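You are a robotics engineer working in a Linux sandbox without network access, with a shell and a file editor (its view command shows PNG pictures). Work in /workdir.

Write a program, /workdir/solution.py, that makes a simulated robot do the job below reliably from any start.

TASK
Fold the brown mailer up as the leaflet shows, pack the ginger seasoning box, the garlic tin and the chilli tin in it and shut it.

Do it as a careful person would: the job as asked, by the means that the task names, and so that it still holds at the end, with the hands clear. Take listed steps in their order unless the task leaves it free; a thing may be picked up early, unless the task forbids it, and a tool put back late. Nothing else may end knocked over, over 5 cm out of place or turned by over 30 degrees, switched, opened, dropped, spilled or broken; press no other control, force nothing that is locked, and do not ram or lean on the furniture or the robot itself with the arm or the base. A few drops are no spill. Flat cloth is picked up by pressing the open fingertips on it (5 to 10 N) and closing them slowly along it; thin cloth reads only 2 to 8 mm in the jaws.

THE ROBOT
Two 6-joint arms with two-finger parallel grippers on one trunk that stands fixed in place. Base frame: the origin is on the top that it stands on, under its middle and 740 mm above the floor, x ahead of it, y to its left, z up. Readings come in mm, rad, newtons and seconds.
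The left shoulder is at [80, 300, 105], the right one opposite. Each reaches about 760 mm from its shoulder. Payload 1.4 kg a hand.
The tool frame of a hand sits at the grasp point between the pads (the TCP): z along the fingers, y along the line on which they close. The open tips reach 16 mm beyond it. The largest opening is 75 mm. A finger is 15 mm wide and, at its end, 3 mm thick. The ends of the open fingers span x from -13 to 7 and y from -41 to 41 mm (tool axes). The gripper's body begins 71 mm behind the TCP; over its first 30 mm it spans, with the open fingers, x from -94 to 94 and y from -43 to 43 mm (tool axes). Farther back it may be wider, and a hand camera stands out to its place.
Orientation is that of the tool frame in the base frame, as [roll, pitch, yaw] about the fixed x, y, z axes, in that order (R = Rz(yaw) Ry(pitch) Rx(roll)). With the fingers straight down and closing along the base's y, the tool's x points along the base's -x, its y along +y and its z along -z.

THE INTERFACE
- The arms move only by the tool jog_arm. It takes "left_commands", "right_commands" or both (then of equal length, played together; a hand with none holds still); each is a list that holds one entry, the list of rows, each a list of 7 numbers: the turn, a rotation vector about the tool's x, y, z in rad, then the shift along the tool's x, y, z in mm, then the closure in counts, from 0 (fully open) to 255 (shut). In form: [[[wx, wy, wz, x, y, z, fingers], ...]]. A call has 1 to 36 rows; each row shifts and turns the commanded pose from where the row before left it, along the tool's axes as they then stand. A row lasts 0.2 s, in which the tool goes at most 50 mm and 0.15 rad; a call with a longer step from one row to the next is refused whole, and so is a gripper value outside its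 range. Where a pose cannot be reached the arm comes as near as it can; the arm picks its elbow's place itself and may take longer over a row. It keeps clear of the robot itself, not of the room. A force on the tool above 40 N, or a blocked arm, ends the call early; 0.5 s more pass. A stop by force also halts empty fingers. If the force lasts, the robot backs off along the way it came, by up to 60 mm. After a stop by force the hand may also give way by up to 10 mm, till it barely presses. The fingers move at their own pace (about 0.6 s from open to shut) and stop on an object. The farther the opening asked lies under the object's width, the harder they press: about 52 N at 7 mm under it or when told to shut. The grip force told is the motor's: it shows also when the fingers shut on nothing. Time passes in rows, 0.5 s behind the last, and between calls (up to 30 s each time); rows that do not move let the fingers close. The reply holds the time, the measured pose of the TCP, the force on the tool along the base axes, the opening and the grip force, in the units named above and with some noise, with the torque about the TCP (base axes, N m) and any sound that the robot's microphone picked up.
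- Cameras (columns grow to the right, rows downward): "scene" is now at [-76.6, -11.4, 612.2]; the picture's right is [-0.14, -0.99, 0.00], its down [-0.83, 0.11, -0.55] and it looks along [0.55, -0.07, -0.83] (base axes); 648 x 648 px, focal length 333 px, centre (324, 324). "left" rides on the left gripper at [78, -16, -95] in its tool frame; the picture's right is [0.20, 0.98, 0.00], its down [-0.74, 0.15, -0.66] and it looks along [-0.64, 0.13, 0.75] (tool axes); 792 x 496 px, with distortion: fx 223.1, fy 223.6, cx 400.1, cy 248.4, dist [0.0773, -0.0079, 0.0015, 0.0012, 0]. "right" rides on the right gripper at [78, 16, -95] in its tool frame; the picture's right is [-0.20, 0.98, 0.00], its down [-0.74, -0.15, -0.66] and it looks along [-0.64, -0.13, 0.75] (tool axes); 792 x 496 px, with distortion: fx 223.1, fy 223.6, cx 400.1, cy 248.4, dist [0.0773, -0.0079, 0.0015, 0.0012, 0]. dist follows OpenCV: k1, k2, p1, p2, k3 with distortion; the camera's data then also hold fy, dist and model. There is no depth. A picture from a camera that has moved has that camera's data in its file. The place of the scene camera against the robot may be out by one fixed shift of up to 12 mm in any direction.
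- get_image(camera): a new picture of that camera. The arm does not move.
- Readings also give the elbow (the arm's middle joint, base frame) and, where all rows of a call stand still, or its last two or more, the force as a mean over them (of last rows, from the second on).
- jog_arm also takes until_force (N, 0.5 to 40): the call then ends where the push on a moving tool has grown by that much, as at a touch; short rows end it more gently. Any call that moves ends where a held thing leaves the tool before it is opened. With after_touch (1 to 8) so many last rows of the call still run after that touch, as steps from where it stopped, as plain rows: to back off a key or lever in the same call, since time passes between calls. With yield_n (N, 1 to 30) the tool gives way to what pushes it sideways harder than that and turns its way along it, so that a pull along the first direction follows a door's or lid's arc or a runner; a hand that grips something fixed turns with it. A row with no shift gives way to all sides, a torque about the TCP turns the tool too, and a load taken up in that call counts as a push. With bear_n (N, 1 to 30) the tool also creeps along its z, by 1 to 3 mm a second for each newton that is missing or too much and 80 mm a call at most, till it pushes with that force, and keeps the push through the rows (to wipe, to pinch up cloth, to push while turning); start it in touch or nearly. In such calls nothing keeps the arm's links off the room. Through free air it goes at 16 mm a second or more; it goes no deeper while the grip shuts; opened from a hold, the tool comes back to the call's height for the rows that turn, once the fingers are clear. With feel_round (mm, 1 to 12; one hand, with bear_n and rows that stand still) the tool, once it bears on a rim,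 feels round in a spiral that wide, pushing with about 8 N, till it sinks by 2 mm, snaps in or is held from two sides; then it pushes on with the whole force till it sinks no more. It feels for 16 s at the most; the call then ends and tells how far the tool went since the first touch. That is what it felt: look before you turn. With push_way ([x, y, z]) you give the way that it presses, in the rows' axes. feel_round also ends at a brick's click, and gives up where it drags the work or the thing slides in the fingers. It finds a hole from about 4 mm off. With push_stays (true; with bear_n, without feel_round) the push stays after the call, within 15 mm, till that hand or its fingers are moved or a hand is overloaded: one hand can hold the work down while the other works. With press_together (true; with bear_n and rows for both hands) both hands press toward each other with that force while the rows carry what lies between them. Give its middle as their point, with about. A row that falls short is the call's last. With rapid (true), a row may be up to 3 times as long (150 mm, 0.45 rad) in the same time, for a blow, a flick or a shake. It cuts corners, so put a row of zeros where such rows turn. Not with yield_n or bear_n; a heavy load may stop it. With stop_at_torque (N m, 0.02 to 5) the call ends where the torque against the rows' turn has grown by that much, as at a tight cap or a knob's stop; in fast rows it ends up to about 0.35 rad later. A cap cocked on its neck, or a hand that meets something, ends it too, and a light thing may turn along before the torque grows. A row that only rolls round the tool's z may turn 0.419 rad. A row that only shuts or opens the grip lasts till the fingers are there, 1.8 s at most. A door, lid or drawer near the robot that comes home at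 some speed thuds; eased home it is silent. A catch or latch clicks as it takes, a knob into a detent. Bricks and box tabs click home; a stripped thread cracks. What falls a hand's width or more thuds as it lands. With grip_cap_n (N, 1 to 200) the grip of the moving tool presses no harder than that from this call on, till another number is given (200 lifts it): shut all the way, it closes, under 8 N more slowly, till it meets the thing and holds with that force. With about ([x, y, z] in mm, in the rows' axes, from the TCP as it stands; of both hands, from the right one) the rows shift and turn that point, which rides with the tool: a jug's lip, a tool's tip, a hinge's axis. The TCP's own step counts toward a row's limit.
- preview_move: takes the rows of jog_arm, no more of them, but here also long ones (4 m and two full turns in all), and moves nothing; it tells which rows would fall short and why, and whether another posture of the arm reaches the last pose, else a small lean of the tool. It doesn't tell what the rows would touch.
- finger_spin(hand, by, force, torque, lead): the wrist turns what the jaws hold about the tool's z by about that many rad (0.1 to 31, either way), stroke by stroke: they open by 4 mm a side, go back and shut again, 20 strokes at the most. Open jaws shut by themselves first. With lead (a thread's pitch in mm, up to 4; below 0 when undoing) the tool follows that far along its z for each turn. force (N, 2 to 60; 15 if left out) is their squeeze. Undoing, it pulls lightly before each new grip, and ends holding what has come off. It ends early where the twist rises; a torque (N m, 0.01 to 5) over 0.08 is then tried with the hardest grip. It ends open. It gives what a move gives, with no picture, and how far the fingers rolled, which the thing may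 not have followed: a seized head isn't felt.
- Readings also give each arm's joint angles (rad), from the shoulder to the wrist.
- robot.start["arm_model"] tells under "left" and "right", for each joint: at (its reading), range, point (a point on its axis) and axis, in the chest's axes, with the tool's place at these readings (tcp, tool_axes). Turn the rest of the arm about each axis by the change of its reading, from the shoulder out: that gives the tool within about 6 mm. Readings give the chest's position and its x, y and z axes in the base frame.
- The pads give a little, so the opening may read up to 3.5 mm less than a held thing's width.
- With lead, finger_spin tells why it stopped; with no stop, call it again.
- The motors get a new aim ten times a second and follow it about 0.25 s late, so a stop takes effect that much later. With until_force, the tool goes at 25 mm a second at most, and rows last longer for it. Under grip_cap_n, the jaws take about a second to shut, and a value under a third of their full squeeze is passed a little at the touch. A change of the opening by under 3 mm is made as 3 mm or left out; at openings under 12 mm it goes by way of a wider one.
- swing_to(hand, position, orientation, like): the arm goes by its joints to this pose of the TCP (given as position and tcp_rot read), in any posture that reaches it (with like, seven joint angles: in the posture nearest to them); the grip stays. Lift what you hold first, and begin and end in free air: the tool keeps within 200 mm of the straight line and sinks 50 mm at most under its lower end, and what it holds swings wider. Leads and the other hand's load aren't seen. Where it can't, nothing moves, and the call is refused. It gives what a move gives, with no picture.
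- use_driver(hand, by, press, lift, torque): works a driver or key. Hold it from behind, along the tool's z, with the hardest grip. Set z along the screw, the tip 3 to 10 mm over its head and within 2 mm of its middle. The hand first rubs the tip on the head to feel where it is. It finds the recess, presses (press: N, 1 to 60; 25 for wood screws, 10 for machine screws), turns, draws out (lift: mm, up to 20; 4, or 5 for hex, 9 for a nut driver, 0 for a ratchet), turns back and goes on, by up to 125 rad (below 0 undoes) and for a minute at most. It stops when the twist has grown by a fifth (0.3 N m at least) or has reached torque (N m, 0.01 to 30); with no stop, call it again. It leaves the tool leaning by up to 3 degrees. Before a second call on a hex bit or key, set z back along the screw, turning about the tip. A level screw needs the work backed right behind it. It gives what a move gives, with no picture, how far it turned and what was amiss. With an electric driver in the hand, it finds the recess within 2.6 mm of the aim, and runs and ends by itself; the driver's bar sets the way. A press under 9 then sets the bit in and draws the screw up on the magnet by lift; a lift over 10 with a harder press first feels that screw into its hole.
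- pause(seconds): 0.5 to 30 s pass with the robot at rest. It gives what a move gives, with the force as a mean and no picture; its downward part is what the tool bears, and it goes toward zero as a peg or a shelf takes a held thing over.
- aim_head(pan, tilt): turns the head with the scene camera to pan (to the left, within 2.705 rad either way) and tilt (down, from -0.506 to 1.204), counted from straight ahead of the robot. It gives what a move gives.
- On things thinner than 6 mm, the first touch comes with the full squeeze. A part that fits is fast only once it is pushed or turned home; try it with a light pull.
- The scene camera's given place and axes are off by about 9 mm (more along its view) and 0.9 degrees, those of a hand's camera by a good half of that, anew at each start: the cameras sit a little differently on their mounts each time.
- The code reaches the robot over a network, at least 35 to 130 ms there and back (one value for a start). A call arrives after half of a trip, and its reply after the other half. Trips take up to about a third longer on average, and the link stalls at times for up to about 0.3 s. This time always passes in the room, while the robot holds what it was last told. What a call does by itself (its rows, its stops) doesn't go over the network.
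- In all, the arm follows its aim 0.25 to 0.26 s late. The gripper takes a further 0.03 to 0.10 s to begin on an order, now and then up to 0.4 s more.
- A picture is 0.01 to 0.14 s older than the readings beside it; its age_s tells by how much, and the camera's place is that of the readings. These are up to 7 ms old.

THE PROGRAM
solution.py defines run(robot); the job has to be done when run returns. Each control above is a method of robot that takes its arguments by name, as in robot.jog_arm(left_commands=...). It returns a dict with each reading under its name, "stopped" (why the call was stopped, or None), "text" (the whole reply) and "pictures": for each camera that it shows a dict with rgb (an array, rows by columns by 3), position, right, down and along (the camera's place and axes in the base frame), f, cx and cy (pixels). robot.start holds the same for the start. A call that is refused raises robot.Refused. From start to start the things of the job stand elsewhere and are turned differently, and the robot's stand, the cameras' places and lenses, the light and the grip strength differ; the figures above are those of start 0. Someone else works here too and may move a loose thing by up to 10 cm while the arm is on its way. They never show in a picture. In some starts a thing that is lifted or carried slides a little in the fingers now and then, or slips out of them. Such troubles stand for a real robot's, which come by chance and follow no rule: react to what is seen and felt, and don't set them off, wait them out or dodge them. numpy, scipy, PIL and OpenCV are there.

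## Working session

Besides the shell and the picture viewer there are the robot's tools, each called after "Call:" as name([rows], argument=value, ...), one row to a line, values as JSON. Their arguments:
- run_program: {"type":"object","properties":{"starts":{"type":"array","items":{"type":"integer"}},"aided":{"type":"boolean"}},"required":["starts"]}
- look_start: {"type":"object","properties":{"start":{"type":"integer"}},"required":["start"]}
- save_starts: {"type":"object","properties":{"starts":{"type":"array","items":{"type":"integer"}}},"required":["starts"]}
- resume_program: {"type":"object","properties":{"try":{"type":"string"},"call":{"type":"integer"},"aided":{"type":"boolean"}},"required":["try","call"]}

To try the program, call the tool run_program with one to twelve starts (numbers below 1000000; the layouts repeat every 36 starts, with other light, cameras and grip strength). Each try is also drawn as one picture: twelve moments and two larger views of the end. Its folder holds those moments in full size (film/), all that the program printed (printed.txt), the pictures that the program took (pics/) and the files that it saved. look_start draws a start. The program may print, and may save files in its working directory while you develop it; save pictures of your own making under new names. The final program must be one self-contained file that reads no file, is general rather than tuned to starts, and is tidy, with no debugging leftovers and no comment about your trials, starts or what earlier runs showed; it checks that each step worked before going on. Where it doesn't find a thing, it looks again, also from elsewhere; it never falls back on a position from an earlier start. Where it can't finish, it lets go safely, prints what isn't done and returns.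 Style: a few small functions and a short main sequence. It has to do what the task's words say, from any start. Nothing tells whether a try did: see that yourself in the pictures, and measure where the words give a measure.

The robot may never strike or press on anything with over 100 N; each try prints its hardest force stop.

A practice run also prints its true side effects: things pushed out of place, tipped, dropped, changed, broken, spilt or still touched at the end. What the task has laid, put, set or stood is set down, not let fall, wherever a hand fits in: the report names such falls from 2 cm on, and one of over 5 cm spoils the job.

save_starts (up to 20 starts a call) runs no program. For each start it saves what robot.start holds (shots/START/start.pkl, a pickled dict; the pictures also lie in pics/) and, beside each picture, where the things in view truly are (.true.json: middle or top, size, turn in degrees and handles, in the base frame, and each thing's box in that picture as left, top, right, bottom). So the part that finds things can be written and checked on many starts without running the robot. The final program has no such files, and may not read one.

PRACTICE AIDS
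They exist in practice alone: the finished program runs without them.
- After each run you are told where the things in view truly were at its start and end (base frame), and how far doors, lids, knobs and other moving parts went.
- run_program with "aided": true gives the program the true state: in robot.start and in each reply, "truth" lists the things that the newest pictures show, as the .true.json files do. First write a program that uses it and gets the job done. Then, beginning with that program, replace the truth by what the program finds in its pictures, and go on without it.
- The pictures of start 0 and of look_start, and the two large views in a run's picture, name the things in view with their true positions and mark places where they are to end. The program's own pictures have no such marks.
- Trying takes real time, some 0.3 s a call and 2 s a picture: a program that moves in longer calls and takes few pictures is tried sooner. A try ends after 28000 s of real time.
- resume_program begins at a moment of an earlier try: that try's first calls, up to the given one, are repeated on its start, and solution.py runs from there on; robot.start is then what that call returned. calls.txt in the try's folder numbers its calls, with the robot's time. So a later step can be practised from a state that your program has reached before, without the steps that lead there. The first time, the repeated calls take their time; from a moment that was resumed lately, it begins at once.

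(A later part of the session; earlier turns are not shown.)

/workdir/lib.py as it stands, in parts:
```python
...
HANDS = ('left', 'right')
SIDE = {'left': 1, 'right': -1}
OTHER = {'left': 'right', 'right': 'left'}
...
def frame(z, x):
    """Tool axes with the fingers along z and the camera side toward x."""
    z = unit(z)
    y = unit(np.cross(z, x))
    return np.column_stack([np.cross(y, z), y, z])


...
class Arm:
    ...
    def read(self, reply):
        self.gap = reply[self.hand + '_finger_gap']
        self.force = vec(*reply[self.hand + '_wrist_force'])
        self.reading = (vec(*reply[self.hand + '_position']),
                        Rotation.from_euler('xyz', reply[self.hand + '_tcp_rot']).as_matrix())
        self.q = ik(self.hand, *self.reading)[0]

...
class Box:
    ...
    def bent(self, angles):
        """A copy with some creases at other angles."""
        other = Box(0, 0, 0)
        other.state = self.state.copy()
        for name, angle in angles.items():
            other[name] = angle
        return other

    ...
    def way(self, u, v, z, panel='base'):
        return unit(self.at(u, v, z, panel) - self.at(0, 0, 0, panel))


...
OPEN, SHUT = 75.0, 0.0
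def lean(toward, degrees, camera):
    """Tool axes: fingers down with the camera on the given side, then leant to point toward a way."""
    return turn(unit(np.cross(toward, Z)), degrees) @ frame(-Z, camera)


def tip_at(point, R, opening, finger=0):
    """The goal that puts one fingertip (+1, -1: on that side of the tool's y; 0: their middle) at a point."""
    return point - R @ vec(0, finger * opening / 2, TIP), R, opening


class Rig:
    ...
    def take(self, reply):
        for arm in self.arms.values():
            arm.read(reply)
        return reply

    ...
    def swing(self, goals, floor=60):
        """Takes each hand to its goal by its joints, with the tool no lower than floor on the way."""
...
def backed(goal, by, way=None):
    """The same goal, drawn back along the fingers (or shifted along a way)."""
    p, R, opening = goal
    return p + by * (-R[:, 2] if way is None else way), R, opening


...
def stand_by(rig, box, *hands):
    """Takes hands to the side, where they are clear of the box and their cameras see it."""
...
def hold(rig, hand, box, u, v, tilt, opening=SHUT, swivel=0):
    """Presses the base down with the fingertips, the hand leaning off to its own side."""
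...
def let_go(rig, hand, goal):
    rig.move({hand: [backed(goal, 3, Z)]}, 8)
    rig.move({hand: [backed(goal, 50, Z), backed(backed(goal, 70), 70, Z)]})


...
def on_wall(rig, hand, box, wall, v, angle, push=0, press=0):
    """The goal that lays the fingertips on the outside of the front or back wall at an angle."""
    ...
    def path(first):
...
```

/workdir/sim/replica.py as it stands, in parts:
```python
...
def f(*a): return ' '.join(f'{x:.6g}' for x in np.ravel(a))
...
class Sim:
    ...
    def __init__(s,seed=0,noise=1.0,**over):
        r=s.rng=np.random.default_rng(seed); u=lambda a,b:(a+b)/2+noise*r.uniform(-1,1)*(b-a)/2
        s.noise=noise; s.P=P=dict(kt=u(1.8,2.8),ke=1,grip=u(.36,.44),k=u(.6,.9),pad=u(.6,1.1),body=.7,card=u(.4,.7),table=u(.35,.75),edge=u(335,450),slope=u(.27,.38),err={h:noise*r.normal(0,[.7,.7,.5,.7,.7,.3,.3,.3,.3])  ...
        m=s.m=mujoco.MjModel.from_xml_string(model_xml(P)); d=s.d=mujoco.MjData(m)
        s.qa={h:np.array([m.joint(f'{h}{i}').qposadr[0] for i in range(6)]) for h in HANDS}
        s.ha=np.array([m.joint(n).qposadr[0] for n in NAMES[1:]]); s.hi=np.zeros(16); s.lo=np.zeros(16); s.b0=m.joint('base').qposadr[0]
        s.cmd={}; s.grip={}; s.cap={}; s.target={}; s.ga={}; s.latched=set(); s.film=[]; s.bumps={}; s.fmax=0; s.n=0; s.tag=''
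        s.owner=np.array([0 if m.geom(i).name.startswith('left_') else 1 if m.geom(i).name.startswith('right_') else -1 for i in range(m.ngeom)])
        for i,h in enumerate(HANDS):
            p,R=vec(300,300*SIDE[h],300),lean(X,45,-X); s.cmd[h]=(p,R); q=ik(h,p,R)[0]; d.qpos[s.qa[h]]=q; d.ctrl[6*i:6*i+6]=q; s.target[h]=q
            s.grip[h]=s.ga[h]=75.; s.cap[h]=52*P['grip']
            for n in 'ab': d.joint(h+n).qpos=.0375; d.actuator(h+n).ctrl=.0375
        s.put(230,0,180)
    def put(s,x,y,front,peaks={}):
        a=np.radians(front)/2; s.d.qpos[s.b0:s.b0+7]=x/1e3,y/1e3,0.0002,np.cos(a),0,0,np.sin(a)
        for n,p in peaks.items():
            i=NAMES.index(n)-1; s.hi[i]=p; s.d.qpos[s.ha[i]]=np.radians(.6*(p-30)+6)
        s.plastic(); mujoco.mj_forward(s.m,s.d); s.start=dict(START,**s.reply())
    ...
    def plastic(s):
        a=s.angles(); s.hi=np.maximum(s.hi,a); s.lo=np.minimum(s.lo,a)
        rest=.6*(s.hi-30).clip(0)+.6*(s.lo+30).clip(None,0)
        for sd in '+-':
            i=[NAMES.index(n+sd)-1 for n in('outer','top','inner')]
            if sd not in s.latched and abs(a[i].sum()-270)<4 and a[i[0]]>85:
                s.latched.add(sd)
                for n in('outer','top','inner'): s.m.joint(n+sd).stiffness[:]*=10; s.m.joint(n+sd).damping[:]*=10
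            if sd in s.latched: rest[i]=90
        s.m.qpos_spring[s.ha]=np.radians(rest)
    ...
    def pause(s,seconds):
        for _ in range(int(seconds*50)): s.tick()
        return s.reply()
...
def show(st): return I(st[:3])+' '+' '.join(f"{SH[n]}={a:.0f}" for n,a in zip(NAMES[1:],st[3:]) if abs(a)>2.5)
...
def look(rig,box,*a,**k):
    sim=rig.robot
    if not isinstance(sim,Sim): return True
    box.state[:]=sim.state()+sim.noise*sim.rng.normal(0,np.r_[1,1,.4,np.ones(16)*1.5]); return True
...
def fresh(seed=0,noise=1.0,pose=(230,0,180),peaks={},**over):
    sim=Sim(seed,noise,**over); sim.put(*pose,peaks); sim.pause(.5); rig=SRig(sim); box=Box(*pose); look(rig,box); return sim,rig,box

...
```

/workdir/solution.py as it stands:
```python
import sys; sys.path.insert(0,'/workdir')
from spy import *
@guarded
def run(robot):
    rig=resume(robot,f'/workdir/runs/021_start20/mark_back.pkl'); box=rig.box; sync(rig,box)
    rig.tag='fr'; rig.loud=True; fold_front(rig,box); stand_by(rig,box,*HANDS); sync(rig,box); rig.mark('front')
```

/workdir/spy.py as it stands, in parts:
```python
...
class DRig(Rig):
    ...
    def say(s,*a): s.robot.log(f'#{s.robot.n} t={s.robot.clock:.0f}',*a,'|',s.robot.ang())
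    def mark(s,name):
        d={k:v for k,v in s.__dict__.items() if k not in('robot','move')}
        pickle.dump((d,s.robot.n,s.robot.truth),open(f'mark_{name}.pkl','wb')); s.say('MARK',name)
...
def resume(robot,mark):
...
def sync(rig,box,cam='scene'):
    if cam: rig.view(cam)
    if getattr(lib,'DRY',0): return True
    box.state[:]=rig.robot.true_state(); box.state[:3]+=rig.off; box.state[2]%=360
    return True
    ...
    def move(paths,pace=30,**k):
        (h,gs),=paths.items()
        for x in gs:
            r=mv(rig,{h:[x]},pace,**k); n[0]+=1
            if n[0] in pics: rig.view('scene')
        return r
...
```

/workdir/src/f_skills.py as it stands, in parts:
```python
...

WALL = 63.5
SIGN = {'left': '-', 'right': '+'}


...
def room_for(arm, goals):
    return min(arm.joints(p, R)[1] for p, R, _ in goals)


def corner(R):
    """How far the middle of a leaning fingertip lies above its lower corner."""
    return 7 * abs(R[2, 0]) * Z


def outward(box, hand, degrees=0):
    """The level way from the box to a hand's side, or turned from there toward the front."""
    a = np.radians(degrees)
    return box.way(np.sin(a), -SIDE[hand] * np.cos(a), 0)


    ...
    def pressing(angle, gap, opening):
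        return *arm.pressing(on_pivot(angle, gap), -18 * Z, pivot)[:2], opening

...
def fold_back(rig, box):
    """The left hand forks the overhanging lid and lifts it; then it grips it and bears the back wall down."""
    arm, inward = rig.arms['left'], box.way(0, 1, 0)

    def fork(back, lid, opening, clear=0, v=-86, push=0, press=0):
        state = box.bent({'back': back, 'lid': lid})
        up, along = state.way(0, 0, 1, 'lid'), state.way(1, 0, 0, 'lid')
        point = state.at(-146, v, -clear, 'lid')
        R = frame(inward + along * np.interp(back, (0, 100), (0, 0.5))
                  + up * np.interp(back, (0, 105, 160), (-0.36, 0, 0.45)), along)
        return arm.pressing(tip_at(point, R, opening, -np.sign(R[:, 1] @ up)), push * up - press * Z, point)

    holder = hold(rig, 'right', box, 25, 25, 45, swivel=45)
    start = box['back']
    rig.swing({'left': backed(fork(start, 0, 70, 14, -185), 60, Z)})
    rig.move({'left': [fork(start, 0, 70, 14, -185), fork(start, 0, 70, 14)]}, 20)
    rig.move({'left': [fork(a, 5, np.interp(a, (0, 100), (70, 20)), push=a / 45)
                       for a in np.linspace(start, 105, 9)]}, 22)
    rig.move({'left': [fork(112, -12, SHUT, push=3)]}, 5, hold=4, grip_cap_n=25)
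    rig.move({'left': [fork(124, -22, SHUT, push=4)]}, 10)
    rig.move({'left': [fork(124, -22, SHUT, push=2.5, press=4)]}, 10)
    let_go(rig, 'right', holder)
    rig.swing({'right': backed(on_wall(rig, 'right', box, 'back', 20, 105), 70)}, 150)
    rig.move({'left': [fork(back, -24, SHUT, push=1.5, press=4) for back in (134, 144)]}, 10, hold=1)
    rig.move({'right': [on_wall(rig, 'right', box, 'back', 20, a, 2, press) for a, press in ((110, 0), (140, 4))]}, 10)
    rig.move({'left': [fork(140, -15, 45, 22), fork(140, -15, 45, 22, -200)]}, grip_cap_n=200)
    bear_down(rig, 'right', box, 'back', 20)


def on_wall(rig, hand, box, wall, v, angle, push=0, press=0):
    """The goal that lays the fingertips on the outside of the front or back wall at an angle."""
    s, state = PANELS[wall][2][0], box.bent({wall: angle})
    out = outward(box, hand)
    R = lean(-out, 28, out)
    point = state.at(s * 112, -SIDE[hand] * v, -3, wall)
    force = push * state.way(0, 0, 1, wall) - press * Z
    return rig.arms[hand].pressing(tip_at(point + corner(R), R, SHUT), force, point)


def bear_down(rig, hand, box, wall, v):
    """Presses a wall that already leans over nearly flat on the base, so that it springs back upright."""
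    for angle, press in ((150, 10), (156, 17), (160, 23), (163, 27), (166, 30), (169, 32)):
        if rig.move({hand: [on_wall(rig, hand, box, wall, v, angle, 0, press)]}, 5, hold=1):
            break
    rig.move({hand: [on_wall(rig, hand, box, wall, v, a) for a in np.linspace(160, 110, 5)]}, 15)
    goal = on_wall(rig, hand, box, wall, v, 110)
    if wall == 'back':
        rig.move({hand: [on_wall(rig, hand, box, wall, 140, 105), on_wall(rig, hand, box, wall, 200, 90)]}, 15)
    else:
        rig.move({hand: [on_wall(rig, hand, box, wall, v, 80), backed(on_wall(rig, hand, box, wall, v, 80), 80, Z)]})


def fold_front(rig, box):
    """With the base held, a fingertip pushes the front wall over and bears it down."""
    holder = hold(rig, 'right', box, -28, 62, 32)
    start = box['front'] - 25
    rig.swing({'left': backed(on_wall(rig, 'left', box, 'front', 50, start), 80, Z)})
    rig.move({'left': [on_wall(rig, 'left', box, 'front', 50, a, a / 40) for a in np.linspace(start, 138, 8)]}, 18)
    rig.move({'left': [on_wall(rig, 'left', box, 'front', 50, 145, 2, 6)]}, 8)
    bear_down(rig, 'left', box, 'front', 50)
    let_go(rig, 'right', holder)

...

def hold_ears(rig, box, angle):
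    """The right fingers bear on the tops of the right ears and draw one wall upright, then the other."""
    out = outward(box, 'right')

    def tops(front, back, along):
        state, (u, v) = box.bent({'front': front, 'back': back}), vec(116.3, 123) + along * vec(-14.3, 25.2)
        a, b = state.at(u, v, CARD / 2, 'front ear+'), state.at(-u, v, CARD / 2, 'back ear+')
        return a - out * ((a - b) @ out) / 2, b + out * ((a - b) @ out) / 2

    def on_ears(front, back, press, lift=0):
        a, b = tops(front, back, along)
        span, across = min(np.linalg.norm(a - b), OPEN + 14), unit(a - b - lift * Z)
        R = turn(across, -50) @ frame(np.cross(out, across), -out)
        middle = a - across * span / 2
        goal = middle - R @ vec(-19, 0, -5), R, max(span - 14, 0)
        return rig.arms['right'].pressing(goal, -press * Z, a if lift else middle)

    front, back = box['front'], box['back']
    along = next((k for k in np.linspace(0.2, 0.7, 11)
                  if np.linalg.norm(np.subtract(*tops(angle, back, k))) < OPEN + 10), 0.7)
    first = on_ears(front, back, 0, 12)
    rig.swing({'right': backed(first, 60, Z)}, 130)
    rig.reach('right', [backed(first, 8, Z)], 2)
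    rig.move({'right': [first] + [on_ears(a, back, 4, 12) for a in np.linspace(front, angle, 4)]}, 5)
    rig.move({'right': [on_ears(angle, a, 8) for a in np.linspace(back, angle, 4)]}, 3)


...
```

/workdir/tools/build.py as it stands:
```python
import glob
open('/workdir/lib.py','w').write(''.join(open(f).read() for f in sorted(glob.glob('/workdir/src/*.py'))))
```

```bash
cd /workdir; ls -d runs/01[5-6]* runs/019* runs/020*; grep -n -B2 -A6 "pause" runs/01[56]*/solution.py | cut -c1-220 | head -40; tail -25 runs/016_start*/log.txt | cut -c1-120 | tail -28
```

```text
runs/015_start0
runs/015_start19
runs/015_start20
runs/016_start128
runs/016_start20
runs/016_start56
runs/016_start92
runs/019_start20
runs/020_start20
runs/015_start0/solution.py-21-        rig.tag='pinch'; pinch_over(rig,h,*geo(),a); look(rig,box,h)
runs/015_start0/solution.py-22-        if box['front']>88: break
runs/015_start0/solution.py:23:    for i in range(3): rig.robot.pause(seconds=6); rig.say('wait')
runs/015_start0/solution.py-24-    rig.view('scene'); rig.mark('front')
--
runs/015_start19/solution.py-21-        rig.tag='pinch'; pinch_over(rig,h,*geo(),a); look(rig,box,h)
runs/015_start19/solution.py-22-        if box['front']>88: break
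runs/015_start19/solution.py:23:    for i in range(3): rig.robot.pause(seconds=6); rig.say('wait')
runs/015_start19/solution.py-24-    rig.view('scene'); rig.mark('front')
--
runs/015_start20/solution.py-21-        rig.tag='pinch'; pinch_over(rig,h,*geo(),a); look(rig,box,h)
runs/015_start20/solution.py-22-        if box['front']>88: break
runs/015_start20/solution.py:23:    for i in range(3): rig.robot.pause(seconds=6); rig.say('wait')
runs/015_start20/solution.py-24-    rig.view('scene'); rig.mark('front')
--
runs/016_start128/solution.py-32-    rig.move({hand: [tip_at(foot + 6 * Z, R, SHUT)]}, 4, hold=2); rig.say('shut',arm.gap); rig.view(hand)
runs/016_start128/solution.py-33-    rig.move({hand: [tip_at(foot + turn(axis, a) @ Z * 8 - 2 * Z, turn(axis, a) @ R, SHUT) for a in np.linspace(0, lean_in, 4)[1:]]}, 25)
runs/016_start128/solution.py:34:    if wait: rig.take(rig.robot.pause(seconds=wait))
runs/016_start128/solution.py-35-    rig.say('held',lean_in,wait,arm.gap,I(arm.force))
runs/016_start128/solution.py-36-    back = turn(axis, lean_in - 35)
runs/016_start128/solution.py-37-    rig.move({hand: [tip_at(foot + back @ Z * 8, back @ R, SHUT), tip_at(foot + back @ Z * 25, back @ R, 40), tip_at(foot + 90 * Z, R, 70)]})
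runs/016_start128/solution.py-38-@guarded
runs/016_start128/solution.py-39-def run(robot):
runs/016_start128/solution.py-40-    rig=begin(robot); box=rig.box=find_blank(rig.view('scene'))
--
runs/016_start128/solution.py-52-        rig.tag='pinch'; pinch(rig,h,*geo(),a,wait); look(rig,box,h)
runs/016_start128/solution.py-53-        if box['front']>95: break
runs/016_start128/solution.py:54:    for i in range(2): rig.robot.pause(seconds=15); rig.say('wait')
runs/016_start128/solution.py-55-    rig.view('scene'); rig.mark('front')
--
runs/016_start20/solution.py-32-    rig.move({hand: [tip_at(foot + 6 * Z, R, SHUT)]}, 4, hold=2); rig.say('shut',arm.gap); rig.view(hand)
runs/016_start20/solution.py-33-    rig.move({hand: [tip_at(foot + turn(axis, a) @ Z * 8 - 2 * Z, turn(axis, a) @ R, SHUT) for a in np.linspace(0, lean_in, 4)[1:]]}, 25)
runs/016_start20/solution.py:34:    if wait: rig.take(rig.robot.pause(seconds=wait))
runs/016_start20/solution.py-35-    rig.say('held',lean_in,wait,arm.gap,I(arm.force))
runs/016_start20/solution.py-36-    back = turn(axis, lean_in - 35)
runs/016_start20/solution.py-37-    rig.move({hand: [tip_at(foot + back @ Z * 8, back @ R, SHUT), tip_at(foot + back @ Z * 25, back @ R, 40), tip_at(foot + 90 * Z, R, 70)]})
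runs/016_start20/solution.py-38-@guarded
runs/016_start20/solution.py-39-def run(robot):
runs/016_start20/solution.py-40-    rig=begin(robot); box=rig.box=find_blank(rig.view('scene'))
--tail: option used in invalid context -- 2
```

```bash
cd /workdir; for d in runs/016_start*; do echo $d; grep -E "held|look|wait" $d/log.txt | sed 's/T([^)]*)[0-9]*//' | cut -c1-75 | head -14 | awk '{printf "%s ## ", $0}' | sed 's/  */ /g'; echo; done
```

```text
runs/016_start128
#31 t=58 look [247.8 114.1 13.8 6.9] 0.98 156 | fr=8 ## #43 t=76 look [251.7 114.2 11.8 7.5] 0.95 154 | fr=9 ## #55 t=94 look [255.2 113. 12.1 7.3] 0.93 156 | fr=8 ## #67 t=112 look [264.9 103.8 13.9 7.1] 0.91 161 | fr=8 ## #80 t=131 look [271.7 97.7 14.6 7.6] 0.93 162 | fr=9 ## #93 t=150 look [280. 91.6 15.4 7.3] 0.91 162 | fr=8 ## #94 t=166 wait | fr=8 ## #95 t=181 wait | fr=8 ## 
runs/016_start20
#31 t=62 look [253.3 114.7 13.6 4.3] 0.95 150 | fr=5 ## #45 t=83 look [256.9 114.3 13.7 6.7] 0.96 150 | fr=7 ## #63 t=109 look [259.7 115.4 13.4 25.4] 0.92 149 | fr=25 ## #81 t=135 look [264.7 117.3 13.7 39.7] 0.95 156 | fr=39 ## #92 t=153 look [266.4 117.5 14.1 46. ] 0.93 162 | fr=46 ## #100 t=162 held 10 0 1.9 (2,0,4) | fr=99 ## #102 t=165 look [259. 114.6 14.9 51.4] 0.94 149 | fr=51 ## #110 t=175 held 25 0 2.1 (-2,-1,10) | fr=114 ## #112 t=178 look [262.5 113.7 14.9 58.3] 0.93 154 | fr=58 ## #121 t=189 held 40 0 2.1 (-2,0,6) | fr=130 ## #123 t=192 look [266.2 112.2 15.4 67.4] 0.9 162 | fr=66 ## #131 t=202 held 52 0 2.2 (-2,1,8) | fr=140 fe+=-4 fe-=-4 ## #133 t=205 look [267.7 110.2 15.8 74.4] 0.87 155 | fr=73 ## #134 t=221 wait | fr=73 ## 
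runs/016_start56
#32 t=61 look [257.7 119.1 14.7 5.1] 0.95 157 | fr=6 ## #48 t=85 look [257.9 120.3 14.5 15.9] 0.97 151 | fr=18 ## #61 t=104 look [260.1 119.4 13.7 18.6] 0.96 162 | fr=20 ## #74 t=125 look [264.3 119.7 14.3 37.8] 0.92 162 | fr=38 ## #86 t=138 look [268. 120.1 14.8 40.3] 0.91 159 | fr=40 ## #98 t=152 look [270. 120.6 15.3 41.4] 0.92 161 | fr=41 ## #106 t=160 held 10 0 2.2 (2,-2,4) | fr=99 ## #108 t=164 look [262.7 115.4 16.7 50.8] 0.96 183 | fr=50 ## #116 t=173 held 25 0 2.2 (-2,0,7) | fr=114 ## #118 t=175 look [263.7 113.8 17.2 58.3] 0.92 184 | fr=58 ## #126 t=185 held 40 0 2.2 (-2,-1,6) | fr=130 ## #128 t=188 look [261.7 113.1 17.4 66.2] 0.91 187 | fr=66 ## #136 t=198 held 52 0 2.2 (-3,1,8) | fr=141 fe+=-10 fe-=-10 ## #138 t=201 look [257.4 111.3 17.2 73.4] 0.91 178 | fr=74 ## 
runs/016_start92
#32 t=63 look [245.1 113.4 14.9 7.6] 0.96 143 | fr=9 ## #44 t=82 look [251.9 110. 13.1 6. ] 0.96 147 | fr=7 ## #59 t=99 look [256. 100.9 15. 12. ] 0.95 145 | fr=12 ## #73 t=114 look [255.9 100.5 14.7 13.4] 0.96 144 | fr=13 ## #87 t=129 look [254.1 99.5 14.8 15.7] 0.97 144 | fr=16 ## #101 t=151 look [255.3 99.8 14.6 17.7] 0.96 142 | fr=18 ## #102 t=167 wait | fr=18 ## #103 t=182 wait | fr=18 ## 
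```

```bash
cd /workdir; cat > solution.py <<'E'
import sys; sys.path.insert(0,'/workdir')
from spy import *
@guarded
def run(robot):
    rig=resume(robot,f'/workdir/runs/021_start20/mark_back.pkl'); box=rig.box; sync(rig,box)
    rig.tag='fr'; rig.loud=False
    holder = hold(rig, 'right', box, -28, 62, 32)
    W=lambda a,push=0,press=0: on_wall(rig,'left',box,'front',50,a,push,press)
    rig.swing({'left': backed(W(36), 80, Z)}); rig.move({'left':[W(36)]})
    for top,wait in((120,0),(120,4),(120,15),(135,0),(135,3),(135,8),(135,25)):
        rig.move({'left': [W(a, a / 40) for a in np.linspace(60, top, 6)]}, 18,hold=1); t=rig.robot.clock
        if wait: rig.take(rig.robot.pause(seconds=wait))
        rig.say('held',wait)
        rig.move({'left': [W(a) for a in np.linspace(top, 50, 6)]}, 18,hold=2); rig.say('   free')
    rig.take(rig.robot.pause(seconds=20)); rig.say('later')
    rig.move({'left': [backed(W(50),90,Z)]}); let_go(rig,'right',holder)
    stand_by(rig,box,*HANDS); sync(rig,box); rig.mark('front')
E
python3 tools/dry.py 20
```

```text
dry time 47
```

Call:
resume_program(try="021_start20", call=164, aided=true)

```text
start 20: the program ran to its end; ended at 490 s after 31 calls; force stops 0; side effects: none; picture: runs/033_start20/film.png
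truly, at the start (base frame, mm): brown mailer middle [246.0, 115.0, 2.0], turned 105.0 degrees; ginger seasoning box middle [297.0, 403.0, 17.0], turned 33.0 degrees; brown mailer inside top [243.0, 114.0, 3.0], turned 105.0 degrees; garlic tin middle [248.0, 478.0, 17.0], turned 33.0 degrees; chilli tin middle [199.0, 553.0, 17.0], turned 33.0 degrees; brown mailer right front ear middle [300.0, 253.0, 2.0], turned to -0.0 degrees (shut 90.0, open 0.0); brown mailer front wall middle [331.0, 137.0, 2.0], turned to 0.0 degrees (shut 90.0, open 0.0); brown mailer right outer wall middle [213.0, 241.0, 2.0], turned to -0.0 degrees (shut 90.0, open 0.0); brown mailer right wall top middle [204.0, 274.0, 2.0], turned to 0.0 degrees (shut 90.0, open 0.0); brown mailer right inner wall middle [196.0, 307.0, 2.0], turned to 0.0 degrees (shut 90.0, open 0.0); white prep board middle [248.0, 478.0, 4.0], turned 33.0 degrees; brown mailer left inner wall middle [297.0, -78.0, 2.0], turned to 0.0 degrees (shut 90.0, open 0.0); brown mailer left wall top middle [288.0, -44.0, 2.0], turned to 0.0 degrees (shut 90.0, open 0.0); brown mailer left front ear middle [361.0, 21.0, 2.0], turned to -0.0 degrees (shut 90.0, open 0.0); brown mailer right back ear middle [132.0, 209.0, 2.0], turned to 0.0 degrees (shut 90.0, open 0.0); brown mailer left outer wall middle [280.0, -11.0, 2.0], turned to -0.0 degrees (shut 90.0, open 0.0)
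truly, at the end (base frame, mm): brown mailer middle [272.0, 3.0, 2.0], turned -87.0 degrees; ginger seasoning box middle [300.0, 404.0, 17.0], turned 34.0 degrees; brown mailer inside top [276.0, 3.0, 3.0], turned -87.0 degrees; garlic tin middle [250.0, 479.0, 17.0], turned 34.0 degrees; chilli tin middle [200.0, 554.0, 17.0], turned 34.0 degrees; brown mailer left inner wall middle [261.0, 201.0, 8.0], turned to 11.1 degrees (shut 90.0, open 0.0); brown mailer right inner wall middle [284.0, -195.0, 7.0], turned to 10.3 degrees (shut 90.0, open 0.0); brown mailer left wall top middle [263.0, 168.0, 2.0], turned to -0.1 degrees (shut 90.0, open 0.0); brown mailer left lid wing middle [365.0, 119.0, 112.0], turned to -0.6 degrees (shut 90.0, open 0.0); brown mailer left front ear middle [203.0, 119.0, 31.0], turned to -0.0 degrees (shut 90.0, open 0.0); brown mailer right front ear middle [217.0, -120.0, 31.0], turned to -0.0 degrees (shut 90.0, open 0.0); brown mailer right wall top middle [282.0, -162.0, 2.0], turned to -0.4 degrees (shut 90.0, open 0.0); brown mailer left outer wall middle [265.0, 133.0, 2.0], turned to 0.1 degrees (shut 90.0, open 0.0); brown mailer left back ear middle [333.0, 127.0, 30.0], turned to -0.0 degrees (shut 90.0, open 0.0); brown mailer right lid wing middle [378.0, -102.0, 112.0], turned to -0.5 degrees (shut 90.0, open 0.0); brown mailer right outer wall middle [280.0, -127.0, 2.0], turned to 0.1 degrees (shut 90.0, open 0.0)
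truly, parts that move: brown mailer right front ear turns from 90 (shut) to 0 (open) degrees: -0 at the start, -0 to -0 on the way, -0 at the end; brown mailer front wall turns from 90 (shut) to 0 (open) degrees: 0 at the start, 0 to 132.4 on the way, 78.5 at the end; brown mailer right outer wall turns from 90 (shut) to 0 (open) degrees: -0 at the start, -0 to 0.1 on the way, 0.1 at the end; brown mailer right wall top turns from 90 (shut) to 0 (open) degrees: 0 at the start, -0.4 to 0 on the way, -0.4 at the end; brown mailer right inner wall turns from 90 (shut) to 0 (open) degrees: 0 at the start, 0 to 10.3 on the way, 10.3 at the end; brown mailer left inner wall turns from 90 (shut) to 0 (open) degrees: 0 at the start, 0 to 11.1 on the way, 11.1 at the end; brown mailer left wall top turns from 90 (shut) to 0 (open) degrees: 0 at the start, -0.1 to 0 on the way, -0.1 at the end; brown mailer left front ear turns from 90 (shut) to 0 (open) degrees: -0 at the start, -0 to -0 on the way, -0 at the end
```

```bash
cd /workdir; cut -c1-110 runs/033_start20/log.txt
```

```text
#171 t=376 held 0 | T(271,2,2)184 fr=117 ba=69 in+=10 in-?11
#172 t=378    free | T(271,2,2)184 fr=64 ba=69 in+=10 in-?11
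#174 t=385 held 4 | T(271,2,2)184 fr=117 ba=69 in+=10 in-?11
#175 t=387    free | T(271,2,2)184 fr=66 ba=69 in+=10 in-?11
#177 t=405 held 15 | T(272,2,2)184 fr=116 ba=69 in+=10 in-?11
#178 t=407    free | T(272,2,2)184 fr=66 ba=69 in+=10 in-?11
#179 t=409 held 0 | T(272,2,2)183 fr=131 ba=69 in+?10 in-?11
#180 t=411    free | T(272,2,2)183 fr=70 ba=69 in+=10 in-?11
#182 t=417 held 3 | T(272,2,2)183 fr=131 ba=69 in+?10 in-?11
#183 t=419    free | T(272,2,2)183 fr=76 ba=69 in+=10 in-?11
#185 t=430 held 8 | T(272,3,2)183 fr=132 ba=68 in+?10 in-?11
#186 t=432    free | T(272,3,2)183 fr=78 ba=68 in+=10 in-?11
#188 t=460 held 25 | T(272,3,2)183 fr=132 ba=68 in+?10 in-?11
#189 t=462    free | T(272,3,2)183 fr=78 ba=68 in+=10 in-?11
#190 t=482 later | T(272,3,2)183 fr=78 ba=68 in+=10 in-?11
#195 t=490 MARK front | T(272,3,2)183 fr?78 ba?68 in+=10 in-=11
```

```bash
cd /workdir
python3 - <<'E'
s=open('/workdir/sim/replica.py').read()
s=s.replace("""        rest=.6*(s.hi-30).clip(0)+.6*(s.lo+30).clip(None,0)
""","""        s.creep+=(np.minimum(.83*a-39,76.5)-s.creep).clip(0)*.02/2.5
        rest=np.maximum((.51*s.hi-8).clip(0,76.5),s.creep)+(.51*s.lo+8).clip(None,0)*(s.hi<40)
""").replace("s.hi=np.zeros(16); s.lo","s.creep=np.zeros(16); s.hi=np.zeros(16); s.lo").replace("np.radians(.6*(p-30)+6)","np.radians(min(.51*p-1,83))")
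open('/workdir/sim/replica.py','w').write(s)
s=open('/workdir/src/f_skills.py').read()
a=s.index("    let_go(rig, 'right', holder)\n    rig.swing({'right': backed(on_wall"); b=s.index('def hold_ears')
s=s[:a]+'''    let_go(rig, 'right', holder)
    stand_by(rig, box, 'right')
    rig.move({'left': [fork(back, -20, SHUT, push=1, press=press) for back, press in ((134, 6), (143, 9))]}, 8, hold=SET)
    rig.move({'left': [fork(back, lid, SHUT) for back, lid in ((125, -12), (105, -5), (92, 0))]}, 15)
    rig.move({'left': [fork(92, 0, 50, 25), fork(92, 0, 50, 25, -190)]}, grip_cap_n=200)


def fold_front(rig, box):
    """With the base held, a fingertip pushes the front wall over and bears it down."""
    holder = hold(rig, 'right', box, -28, 62, 32)
    out = outward(box, 'left')
    R = lean(-out, 28, out)

    def on_wall(angle, push=0):
        state = box.bent({'front': angle})
        point = state.at(110, -50, -3, 'front')
        return rig.arms['left'].pressing(tip_at(point + corner(R), R, SHUT), push * state.way(0, 0, 1, 'front'), point)

    start = box['front'] - 25
    rig.swing({'left': backed(on_wall(start), 80, Z)})
    rig.move({'left': [on_wall(a, a / 40) for a in np.linspace(start, 132, 8)]}, 18)
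    rig.move({'left': [on_wall(142, 9)]}, 6, hold=SET)
    rig.move({'left': [on_wall(a) for a in np.linspace(135, 70, 6)] + [backed(on_wall(70), 80, Z)]}, 15)
    let_go(rig, 'right', holder)


def fold_front_ear(rig, box, hand):
    """One finger leads the ear round its crease; then the jaws press it toward the wall."""
    arm, s, out = rig.arms[hand], -SIDE[hand], outward(box, hand)
    state = box.bent({'front': 86})
    inward, down = state.way(0, 0, 1, 'front'), state.way(-1, 0, 0, 'front')

    def at(n, e, opening, slant=0):
        R = frame(down - out * np.tan(np.radians(20)) + inward * np.tan(np.radians(slant)), out)
        return tip_at(state.at(74, s * (95 + e), n, 'front'), R, opening, np.sign(R[:, 1] @ inward))

    rig.swing({hand: backed(at(-22, 36, SHUT, 22), 70, Z)})
    rig.move({hand: [at(-22, 36, SHUT, 22), at(0, 36, SHUT, 22), at(24, 27, 26, 14), at(36, 2, 44, 4), at(34, -24, 38),
                     at(28, -30, 29)]}, 12, hold=SET)
    rig.move({hand: [at(44, -26, 46), at(56, 0, 58), at(56, 36, 60), backed(at(56, 36, 60), 80, Z)]}, 18)


def fold_back_ear(rig, box, hand):
    """A fingertip sweeps a back ear in and well past square, then nudges the wall upright again."""
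    arm, s, ear = rig.arms[hand], -SIDE[hand], 'back ear' + SIGN[hand]

    def path(first):
        def on_ear(angle, off=0, push=0):
            state = box.bent({ear: angle})
            out = outward(box, hand, np.interp(angle, (40, 140), (first, 40)))
            R = lean(-out, 56, np.cross(out, Z) * s)
            point = state.at(-71, s * 137, -6 - off, ear)
            return arm.pressing(tip_at(point, R, SHUT), push * state.way(0, 0, 1, ear), point)

        def behind(v, off):
            R = on_ear(0)[1]
            return tip_at(box.bent({'back': 90}).at(-95, s * v, -6 - off, 'back'), R, SHUT)

        start = min(box[ear], 90)
        return ([backed(on_ear(start, 18), 70), on_ear(start, 18)]
                + [on_ear(a, push=a / 90) for a in np.linspace(start, 150, 8)]
                + [on_ear(a) for a in (125, 95, 65)] + [behind(135, 25), behind(84, 25), behind(84, 0), behind(84, 20)]
                + [backed(behind(130, 20), 70)])

    goals = max(map(path, (0, 10, 20, 30)), key=lambda goals: min(room_for(arm, goals), 0.1))
    rig.swing({hand: goals[0]})
    rig.move({hand: goals[1:10]}, 16, hold=SET)
    rig.move({hand: goals[10:]}, 20)


'''+s[b:]
s=s.replace("WALL = 63.5\n","WALL = 63.5\nSET = 28  # rows for which a fold is held, so that the card keeps it\n")
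open('/workdir/src/f_skills.py','w').write(s)
E
python3 tools/build.py; cat > /tmp/t9.py <<'E'
import sys,time; sys.path.insert(0,'/workdir/sim')
from replica import *
from multiprocessing import Pool
def one(seed):
    one_=len(sys.argv)>1; o=[]
    sim,rig,box=fresh(seed,float(seed>0),(271,-5,183),{'front':125,'inner+':30,'inner-':30},edge=385); rig.loud=None
    def step(f,*a):
        rig.loud=one_ or None; look(rig,box); r=f(rig,box,*a); o.append(' '.join(f'{x:.0f}' for x in sim.state()[3:5])); return r
    stand_by(rig,box,*HANDS); step(fold_back); stand_by(rig,box,*HANDS); step(fold_front); n0=len(sim.film)
    for h in HANDS:
        stand_by(rig,box,*HANDS); look(rig,box); g=hold(rig,OTHER[h],box,0,55,28); step(fold_front_ear,h); stand_by(rig,box,h); step(fold_back_ear,h); stand_by(rig,box,h)
        if h=='left': let_go(rig,'right',g)
    s1=show(sim.state()); step(roll_side,'right')
    return f"{seed} {'LATCH' if sim.latched else 'no   '} F{sim.fmax:.0f} {' | '.join(o)} {s1[12:]}"
if len(sys.argv)>1: print(one(int(sys.argv[1])))
else:
    for r in Pool().map(one,range(4)): print(r)
E
time python3 /tmp/t9.py
```

```text
multiprocessing.pool.RemoteTraceback: 
"""
Traceback (most recent call last):
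  File "/tmp/t9.py", line 11, in one
    stand_by(rig,box,*HANDS); look(rig,box); g=hold(rig,OTHER[h],box,0,55,28); step(fold_front_ear,h); stand_by(rig,box,h); step(fold_back_ear,h); stand_by(rig,box,h)
                                               ~~~~^^^^^^^^^^^^^^^^^^^^^^^^^^
  File "/workdir/lib.py", line 721, in hold
    rig.swing({hand: backed(backed(goal, 60), 60, Z)})
    ~~~~~~~~~^^^^^^^^^^^^^^^^^^^^^^^^^^^^^^^^^^^^^^^^^
  File "/workdir/lib.py", line 577, in swing
    raise Failed(f'the {hand} arm cannot reach {np.round(p)}')
lib.Failed: the right arm cannot reach [ 592. -103.  133.]
"""

The above exception was the direct cause of the following exception:

Traceback (most recent call last):
  File "/tmp/t9.py", line 17, in <module>
    for r in Pool().map(one,range(4)): print(r)
             ~~~~~~~~~~^^^^^^^^^^^^^^
lib.Failed: the right arm cannot reach [ 592. -103.  133.]

real	1m20.330s
user	2m15.168s
sys	0m0.259s
```

```bash
cd /workdir; time python3 /tmp/t9.py 0 2>&1 | cut -c1-170 | head -48
```

```text
25  R(219,-63,110) e(0,0,0) F(0,0,0) g0  | (271,-5,183) fr=63 in+=14 in-=14 
35  R(247,-31,13) e(0,0,0) F(0,0,0) g0  | (271,-5,183) fr=63 in+=14 in-=14 
53  R(245,-34,2) e(23,33,28) F(-2,-3,24) g0  | (271,-6,183) fr=62 li=-3 in+=14 in-=14 
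70  L(408,176,79) e(0,0,0) F(0,0,0) g69  | (271,-5,183) fr=61 li=-9 in+=14 in-=14 
81  L(413,77,18) e(0,1,-1) F(0,0,0) g69  | (272,-5,183) fr=61 li=-5 in+=14 in-=14 wi-=9 
118  L(292,82,86) e(10,0,6) F(2,1,4) g19  | (272,-4,183) fr=61 ba=100 li=14 in+=14 in-=14 wi-=8 R_m5:tuck0
138  L(296,82,88) e(10,0,5) F(3,2,1) g3  | (270,-3,184) fr=61 ba=109 li=-8 tu=-5 in+=14 in-=14 wi-=-5 R_m5:tuck1
145  L(283,81,83) e(13,-1,6) F(3,5,6) g3  | (270,-3,184) fr=61 ba=120 li=-18 tu=-5 in+=14 in-=14 wi-=-10 R_body:lid3
150  L(283,81,82) e(10,-6,12) F(1,3,9) g3  | (269,-3,184) fr=61 ba=120 li=-19 tu=-5 in+=14 in-=14 wi-=-10 R_body:lid3
162  R(245,-34,8) e(-2,-3,-3) F(-1,0,-1) g0  | (270,-4,185) fr=60 ba=121 li=-19 tu=-5 in+=14 in-=14 wi-=-11 R_body:lid3
170  R(214,-68,127) e(0,0,0) F(0,0,0) g0  | (268,-3,184) fr=59 ba=123 li=-22 tu=-4 in+=14 in-=14 wi-=-11 R_body:lid3 R_body:tuck3
180  R(242,-273,154) e(0,0,0) F(0,0,0) g74  | (267,-2,184) fr=58 ba=125 li=-25 tu=-4 in+=14 in-=14 wi-=-11 
230  L(252,81,57) e(7,-13,18) F(-2,-1,7) g3  | (259,-4,184) fr=55 ba=138 li=-16 tu=-3 be+=-4 to+=4 in+=15 be-=-5 to-=3 in-=15 wi-=-20 
248  L(321,84,90) e(-1,1,-1) F(0,0,0) g2  | (270,-7,185) fr=55 ba=84 li=4 tu=-3 be+=-4 to+=4 in+=15 be-=-5 to-=3 in-=14 
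256  L(316,186,91) e(0,-1,0) F(0,0,0) g49  | (267,-6,186) fr=55 ba=82 tu=-3 be+=-4 to+=4 in+=15 be-=-5 to-=3 in-=14 
272  L(242,263,154) e(0,0,0) F(0,0,0) g74 R(242,-273,154) e(0,0,0) F(0,0,0) g74  | (267,-6,186) fr=55 ba=82 tu=-3 be+=-4 to+=4 in+=15 be-=-5 to-=3 in-=14 
285  R(305,-96,118) e(0,0,0) F(0,0,0) g0  | (267,-6,186) fr=55 ba=82 tu=-3 be+=-4 to+=4 in+=15 be-=-5 to-=3 in-=14 
295  R(306,-62,14) e(4,2,2) F(1,-1,2) g0  | (267,-3,187) fr=55 ba=71 tu=81 be+=-4 to+=4 in+=15 wi+=-4 be-=-5 to-=3 in-=14 R_m5:tuck9 R_body:wing+1
300  R(305,-62,13) e(3,2,1) F(1,-1,2) g0  | (267,-3,187) fr=55 ba=71 tu=83 be+=-4 to+=4 in+=15 wi+=-4 be-=-5 to-=3 in-=14 R_m5:tuck2
305  R(303,-63,12) e(1,1,0) F(1,-1,2) g0  | (267,-3,187) fr=55 ba=71 tu=85 be+=-4 to+=4 in+=15 wi+=-4 be-=-5 to-=3 in-=14 R_m5:tuck2
317  R(299,-67,1) e(8,17,11) F(1,-1,24) g0  | (266,-3,187) fr=55 ba=66 li=-3 tu=47 be+=-4 to+=4 in+=15 wi+=-4 be-=-5 to-=3 in-=14 R_m5:tuck4
329  L(157,32,107) e(0,0,0) F(0,0,0) g0  | (265,-4,187) fr=54 ba=66 li=-6 tu=47 be+=-4 to+=4 in+=14 wi+=-4 be-=-5 to-=3 in-=14 
344  L(240,39,49) e(-4,-4,2) F(-2,0,3) g0  | (266,-3,186) fr=130 ba=67 li=-9 tu=46 be+=-4 to+=4 in+=14 wi+=-4 be-=-5 to-=3 in-=14 
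347  L(237,39,49) e(0,0,0) F(-3,1,0) g0 force | (267,-3,185) fr=127 ba=67 li=-9 tu=46 be+=-4 to+=4 in+=14 wi+=-4 be-=-5 to-=3 in-=14 
362  L(184,35,132) e(1,0,-1) F(0,0,0) g0  | (269,-2,185) fr=63 ba=66 li=-10 tu=46 be+=-4 to+=4 in+=14 wi+=-4 be-=-5 to-=3 in-=14 
370  R(297,-66,8) e(-4,-1,-2) F(0,0,0) g0  | (269,-2,185) fr=63 ba=66 li=-10 tu=46 be+=-4 to+=4 in+=14 wi+=-4 be-=-5 to-=3 in-=14 
378  R(300,-103,133) e(-6,-2,-3) F(0,0,0) g0  | (269,-2,185) fr=63 ba=66 li=-10 tu=46 be+=-4 to+=4 in+=14 wi+=-4 be-=-5 to-=3 in-=14 
390  L(243,262,155) e(0,0,1) F(0,0,0) g74 R(239,-274,154) e(-3,0,0) F(0,0,0) g74  | (269,-2,185) fr=63 ba=66 li=-10 tu=46 be+=-4 to+=4 in+=14 wi+=-4 be-=-5 to-=3 in-=14 
402  R(274,-85,119) e(-1,-1,-1) F(0,0,0) g0  | (269,-2,185) fr=63 ba=66 li=-10 tu=46 be+=-4 to+=4 in+=14 wi+=-4 be-=-5 to-=3 in-=14 
412  R(271,-57,11) e(-1,-1,-1) F(0,0,0) g0  | (269,-2,185) fr=63 ba=66 li=-10 tu=46 be+=-4 to+=4 in+=14 wi+=-4 be-=-5 to-=3 in-=14 
423  R(270,-60,1) e(8,16,11) F(0,0,20) g0  | (268,-2,185) fr=63 ba=66 li=-10 tu=46 be+=-4 to+=4 in+=14 wi+=-4 be-=-5 to-=3 in-=14 
436  L(179,123,87) e(2,0,-1) F(0,0,0) g0  | (268,-1,184) fr=63 ba=67 li=-10 tu=46 be+=-4 to+=4 in+=14 wi+=-4 be-=-5 to-=3 in-=14 
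491  L(222,59,20) e(4,0,0) F(0,0,0) g28  | (269,-1,185) fr=51 ba=69 li=-10 tu=46 be+=-4 to+=4 in+=14 wi+=-4 fe-=-6 be-=-5 to-=3 in-=14 
505  L(227,127,100) e(2,0,0) F(0,0,0) g59  | (269,-1,184) fr=51 ba=70 li=-10 tu=46 be+=-4 to+=4 in+=14 wi+=-4 fe-=-6 be-=-5 to-=3 in-=14 
517  L(243,267,155) e(0,0,1) F(0,0,0) g74  | (269,-1,184) fr=51 ba=70 li=-10 tu=46 be+=-4 to+=4 in+=14 wi+=-4 fe-=-6 be-=-5 to-=3 in-=14 
532  L(344,199,46) e(2,1,2) F(0,0,0) g0  | (269,-1,184) fr=51 ba=70 li=-10 tu=46 be+=-4 to+=4 in+=14 wi+=-4 fe-=-6 be-=-5 to-=3 in-=14 
595  L(307,64,30) e(4,-1,4) F(-1,0,2) g0  | (271,-2,184) fr=52 ba=69 li=-6 tu=46 be+=-4 to+=4 in+=14 wi+=-4 fe-=-6 be-=144 to-=3 in-=14 
625  L(340,193,81) e(2,0,2) F(0,0,0) g0  | (275,-5,182) fr=52 ba=80 li=-14 tu=46 be+=-4 to+=4 in+=14 wi+=-4 fe-=-6 be-=81 to-=3 in-=14 wi-=7 L_body:wing-16
640  L(243,267,155) e(0,0,1) F(0,0,0) g74  | (275,-4,182) fr=52 ba=79 li=-12 tu=46 be+=-4 to+=4 in+=14 wi+=-4 fe-=-6 be-=81 to-=3 in-=14 wi-=7 
648  R(272,-56,9) e(-1,0,0) F(0,0,0) g0  | (275,-4,182) fr=52 ba=79 li=-12 tu=46 be+=-4 to+=4 in+=14 wi+=-4 fe-=-6 be-=81 to-=3 in-=14 wi-=7 
656  R(274,-90,137) e(-1,0,-1) F(0,0,0) g0  | (275,-4,182) fr=52 ba=79 li=-12 tu=46 be+=-4 to+=4 in+=14 wi+=-4 fe-=-6 be-=81 to-=3 in-=14 wi-=7 
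668  L(243,267,155) e(0,0,1) F(0,0,0) g74 R(241,-269,154) e(-1,0,0) F(0,0,0) g74  | (275,-4,182) fr=52 ba=79 li=-12 tu=46 be+=-4 to+=4 in+=14 wi+=-4 fe-=-6 be-=81 to-=3 i
680  L(274,79,120) e(2,0,1) F(0,0,0) g0  | (275,-4,182) fr=52 ba=78 li=-12 tu=46 be+=-4 to+=4 in+=14 wi+=-4 fe-=-6 be-=81 to-=3 in-=14 wi-=7 
690  L(276,51,12) e(3,0,1) F(0,0,0) g0  | (275,-4,182) fr=52 ba=78 li=-12 tu=46 be+=-4 to+=4 in+=14 wi+=-4 fe-=-6 be-=81 to-=3 in-=14 wi-=7 
695  L(276,51,11) e(2,0,0) F(0,0,0) g0  | (275,-4,182) fr=52 ba=78 li=-12 tu=46 be+=-4 to+=4 in+=14 wi+=-4 fe-=-6 be-=81 to-=3 in-=14 wi-=7 
706  L(273,54,1) e(12,-17,12) F(1,-3,8) g0  | (275,-4,182) fr=52 ba=78 li=-12 tu=46 be+=-4 to+=4 in+=14 wi+=-4 fe-=-6 be-=81 to-=3 in-=14 wi-=7 
719  R(198,-138,87) e(0,0,0) F(0,0,0) g0  | (275,-4,182) fr=52 ba=78 li=-12 tu=46 be+=-4 to+=4 in+=14 wi+=-4 fe-=-6 be-=81 to-=3 in-=14 wi-=7 
774  R(232,-70,20) e(1,0,0) F(0,0,0) g28  | (274,-5,182) fr=51 ba=77 li=-11 tu=46 fe+=-6 be+=-4 to+=4 in+=14 wi+=-4 fe-=-5 be-=81 to-=3 in-=14 wi-=7 
real	0m35.616s
user	0m35.668s
sys	0m0.115s
```

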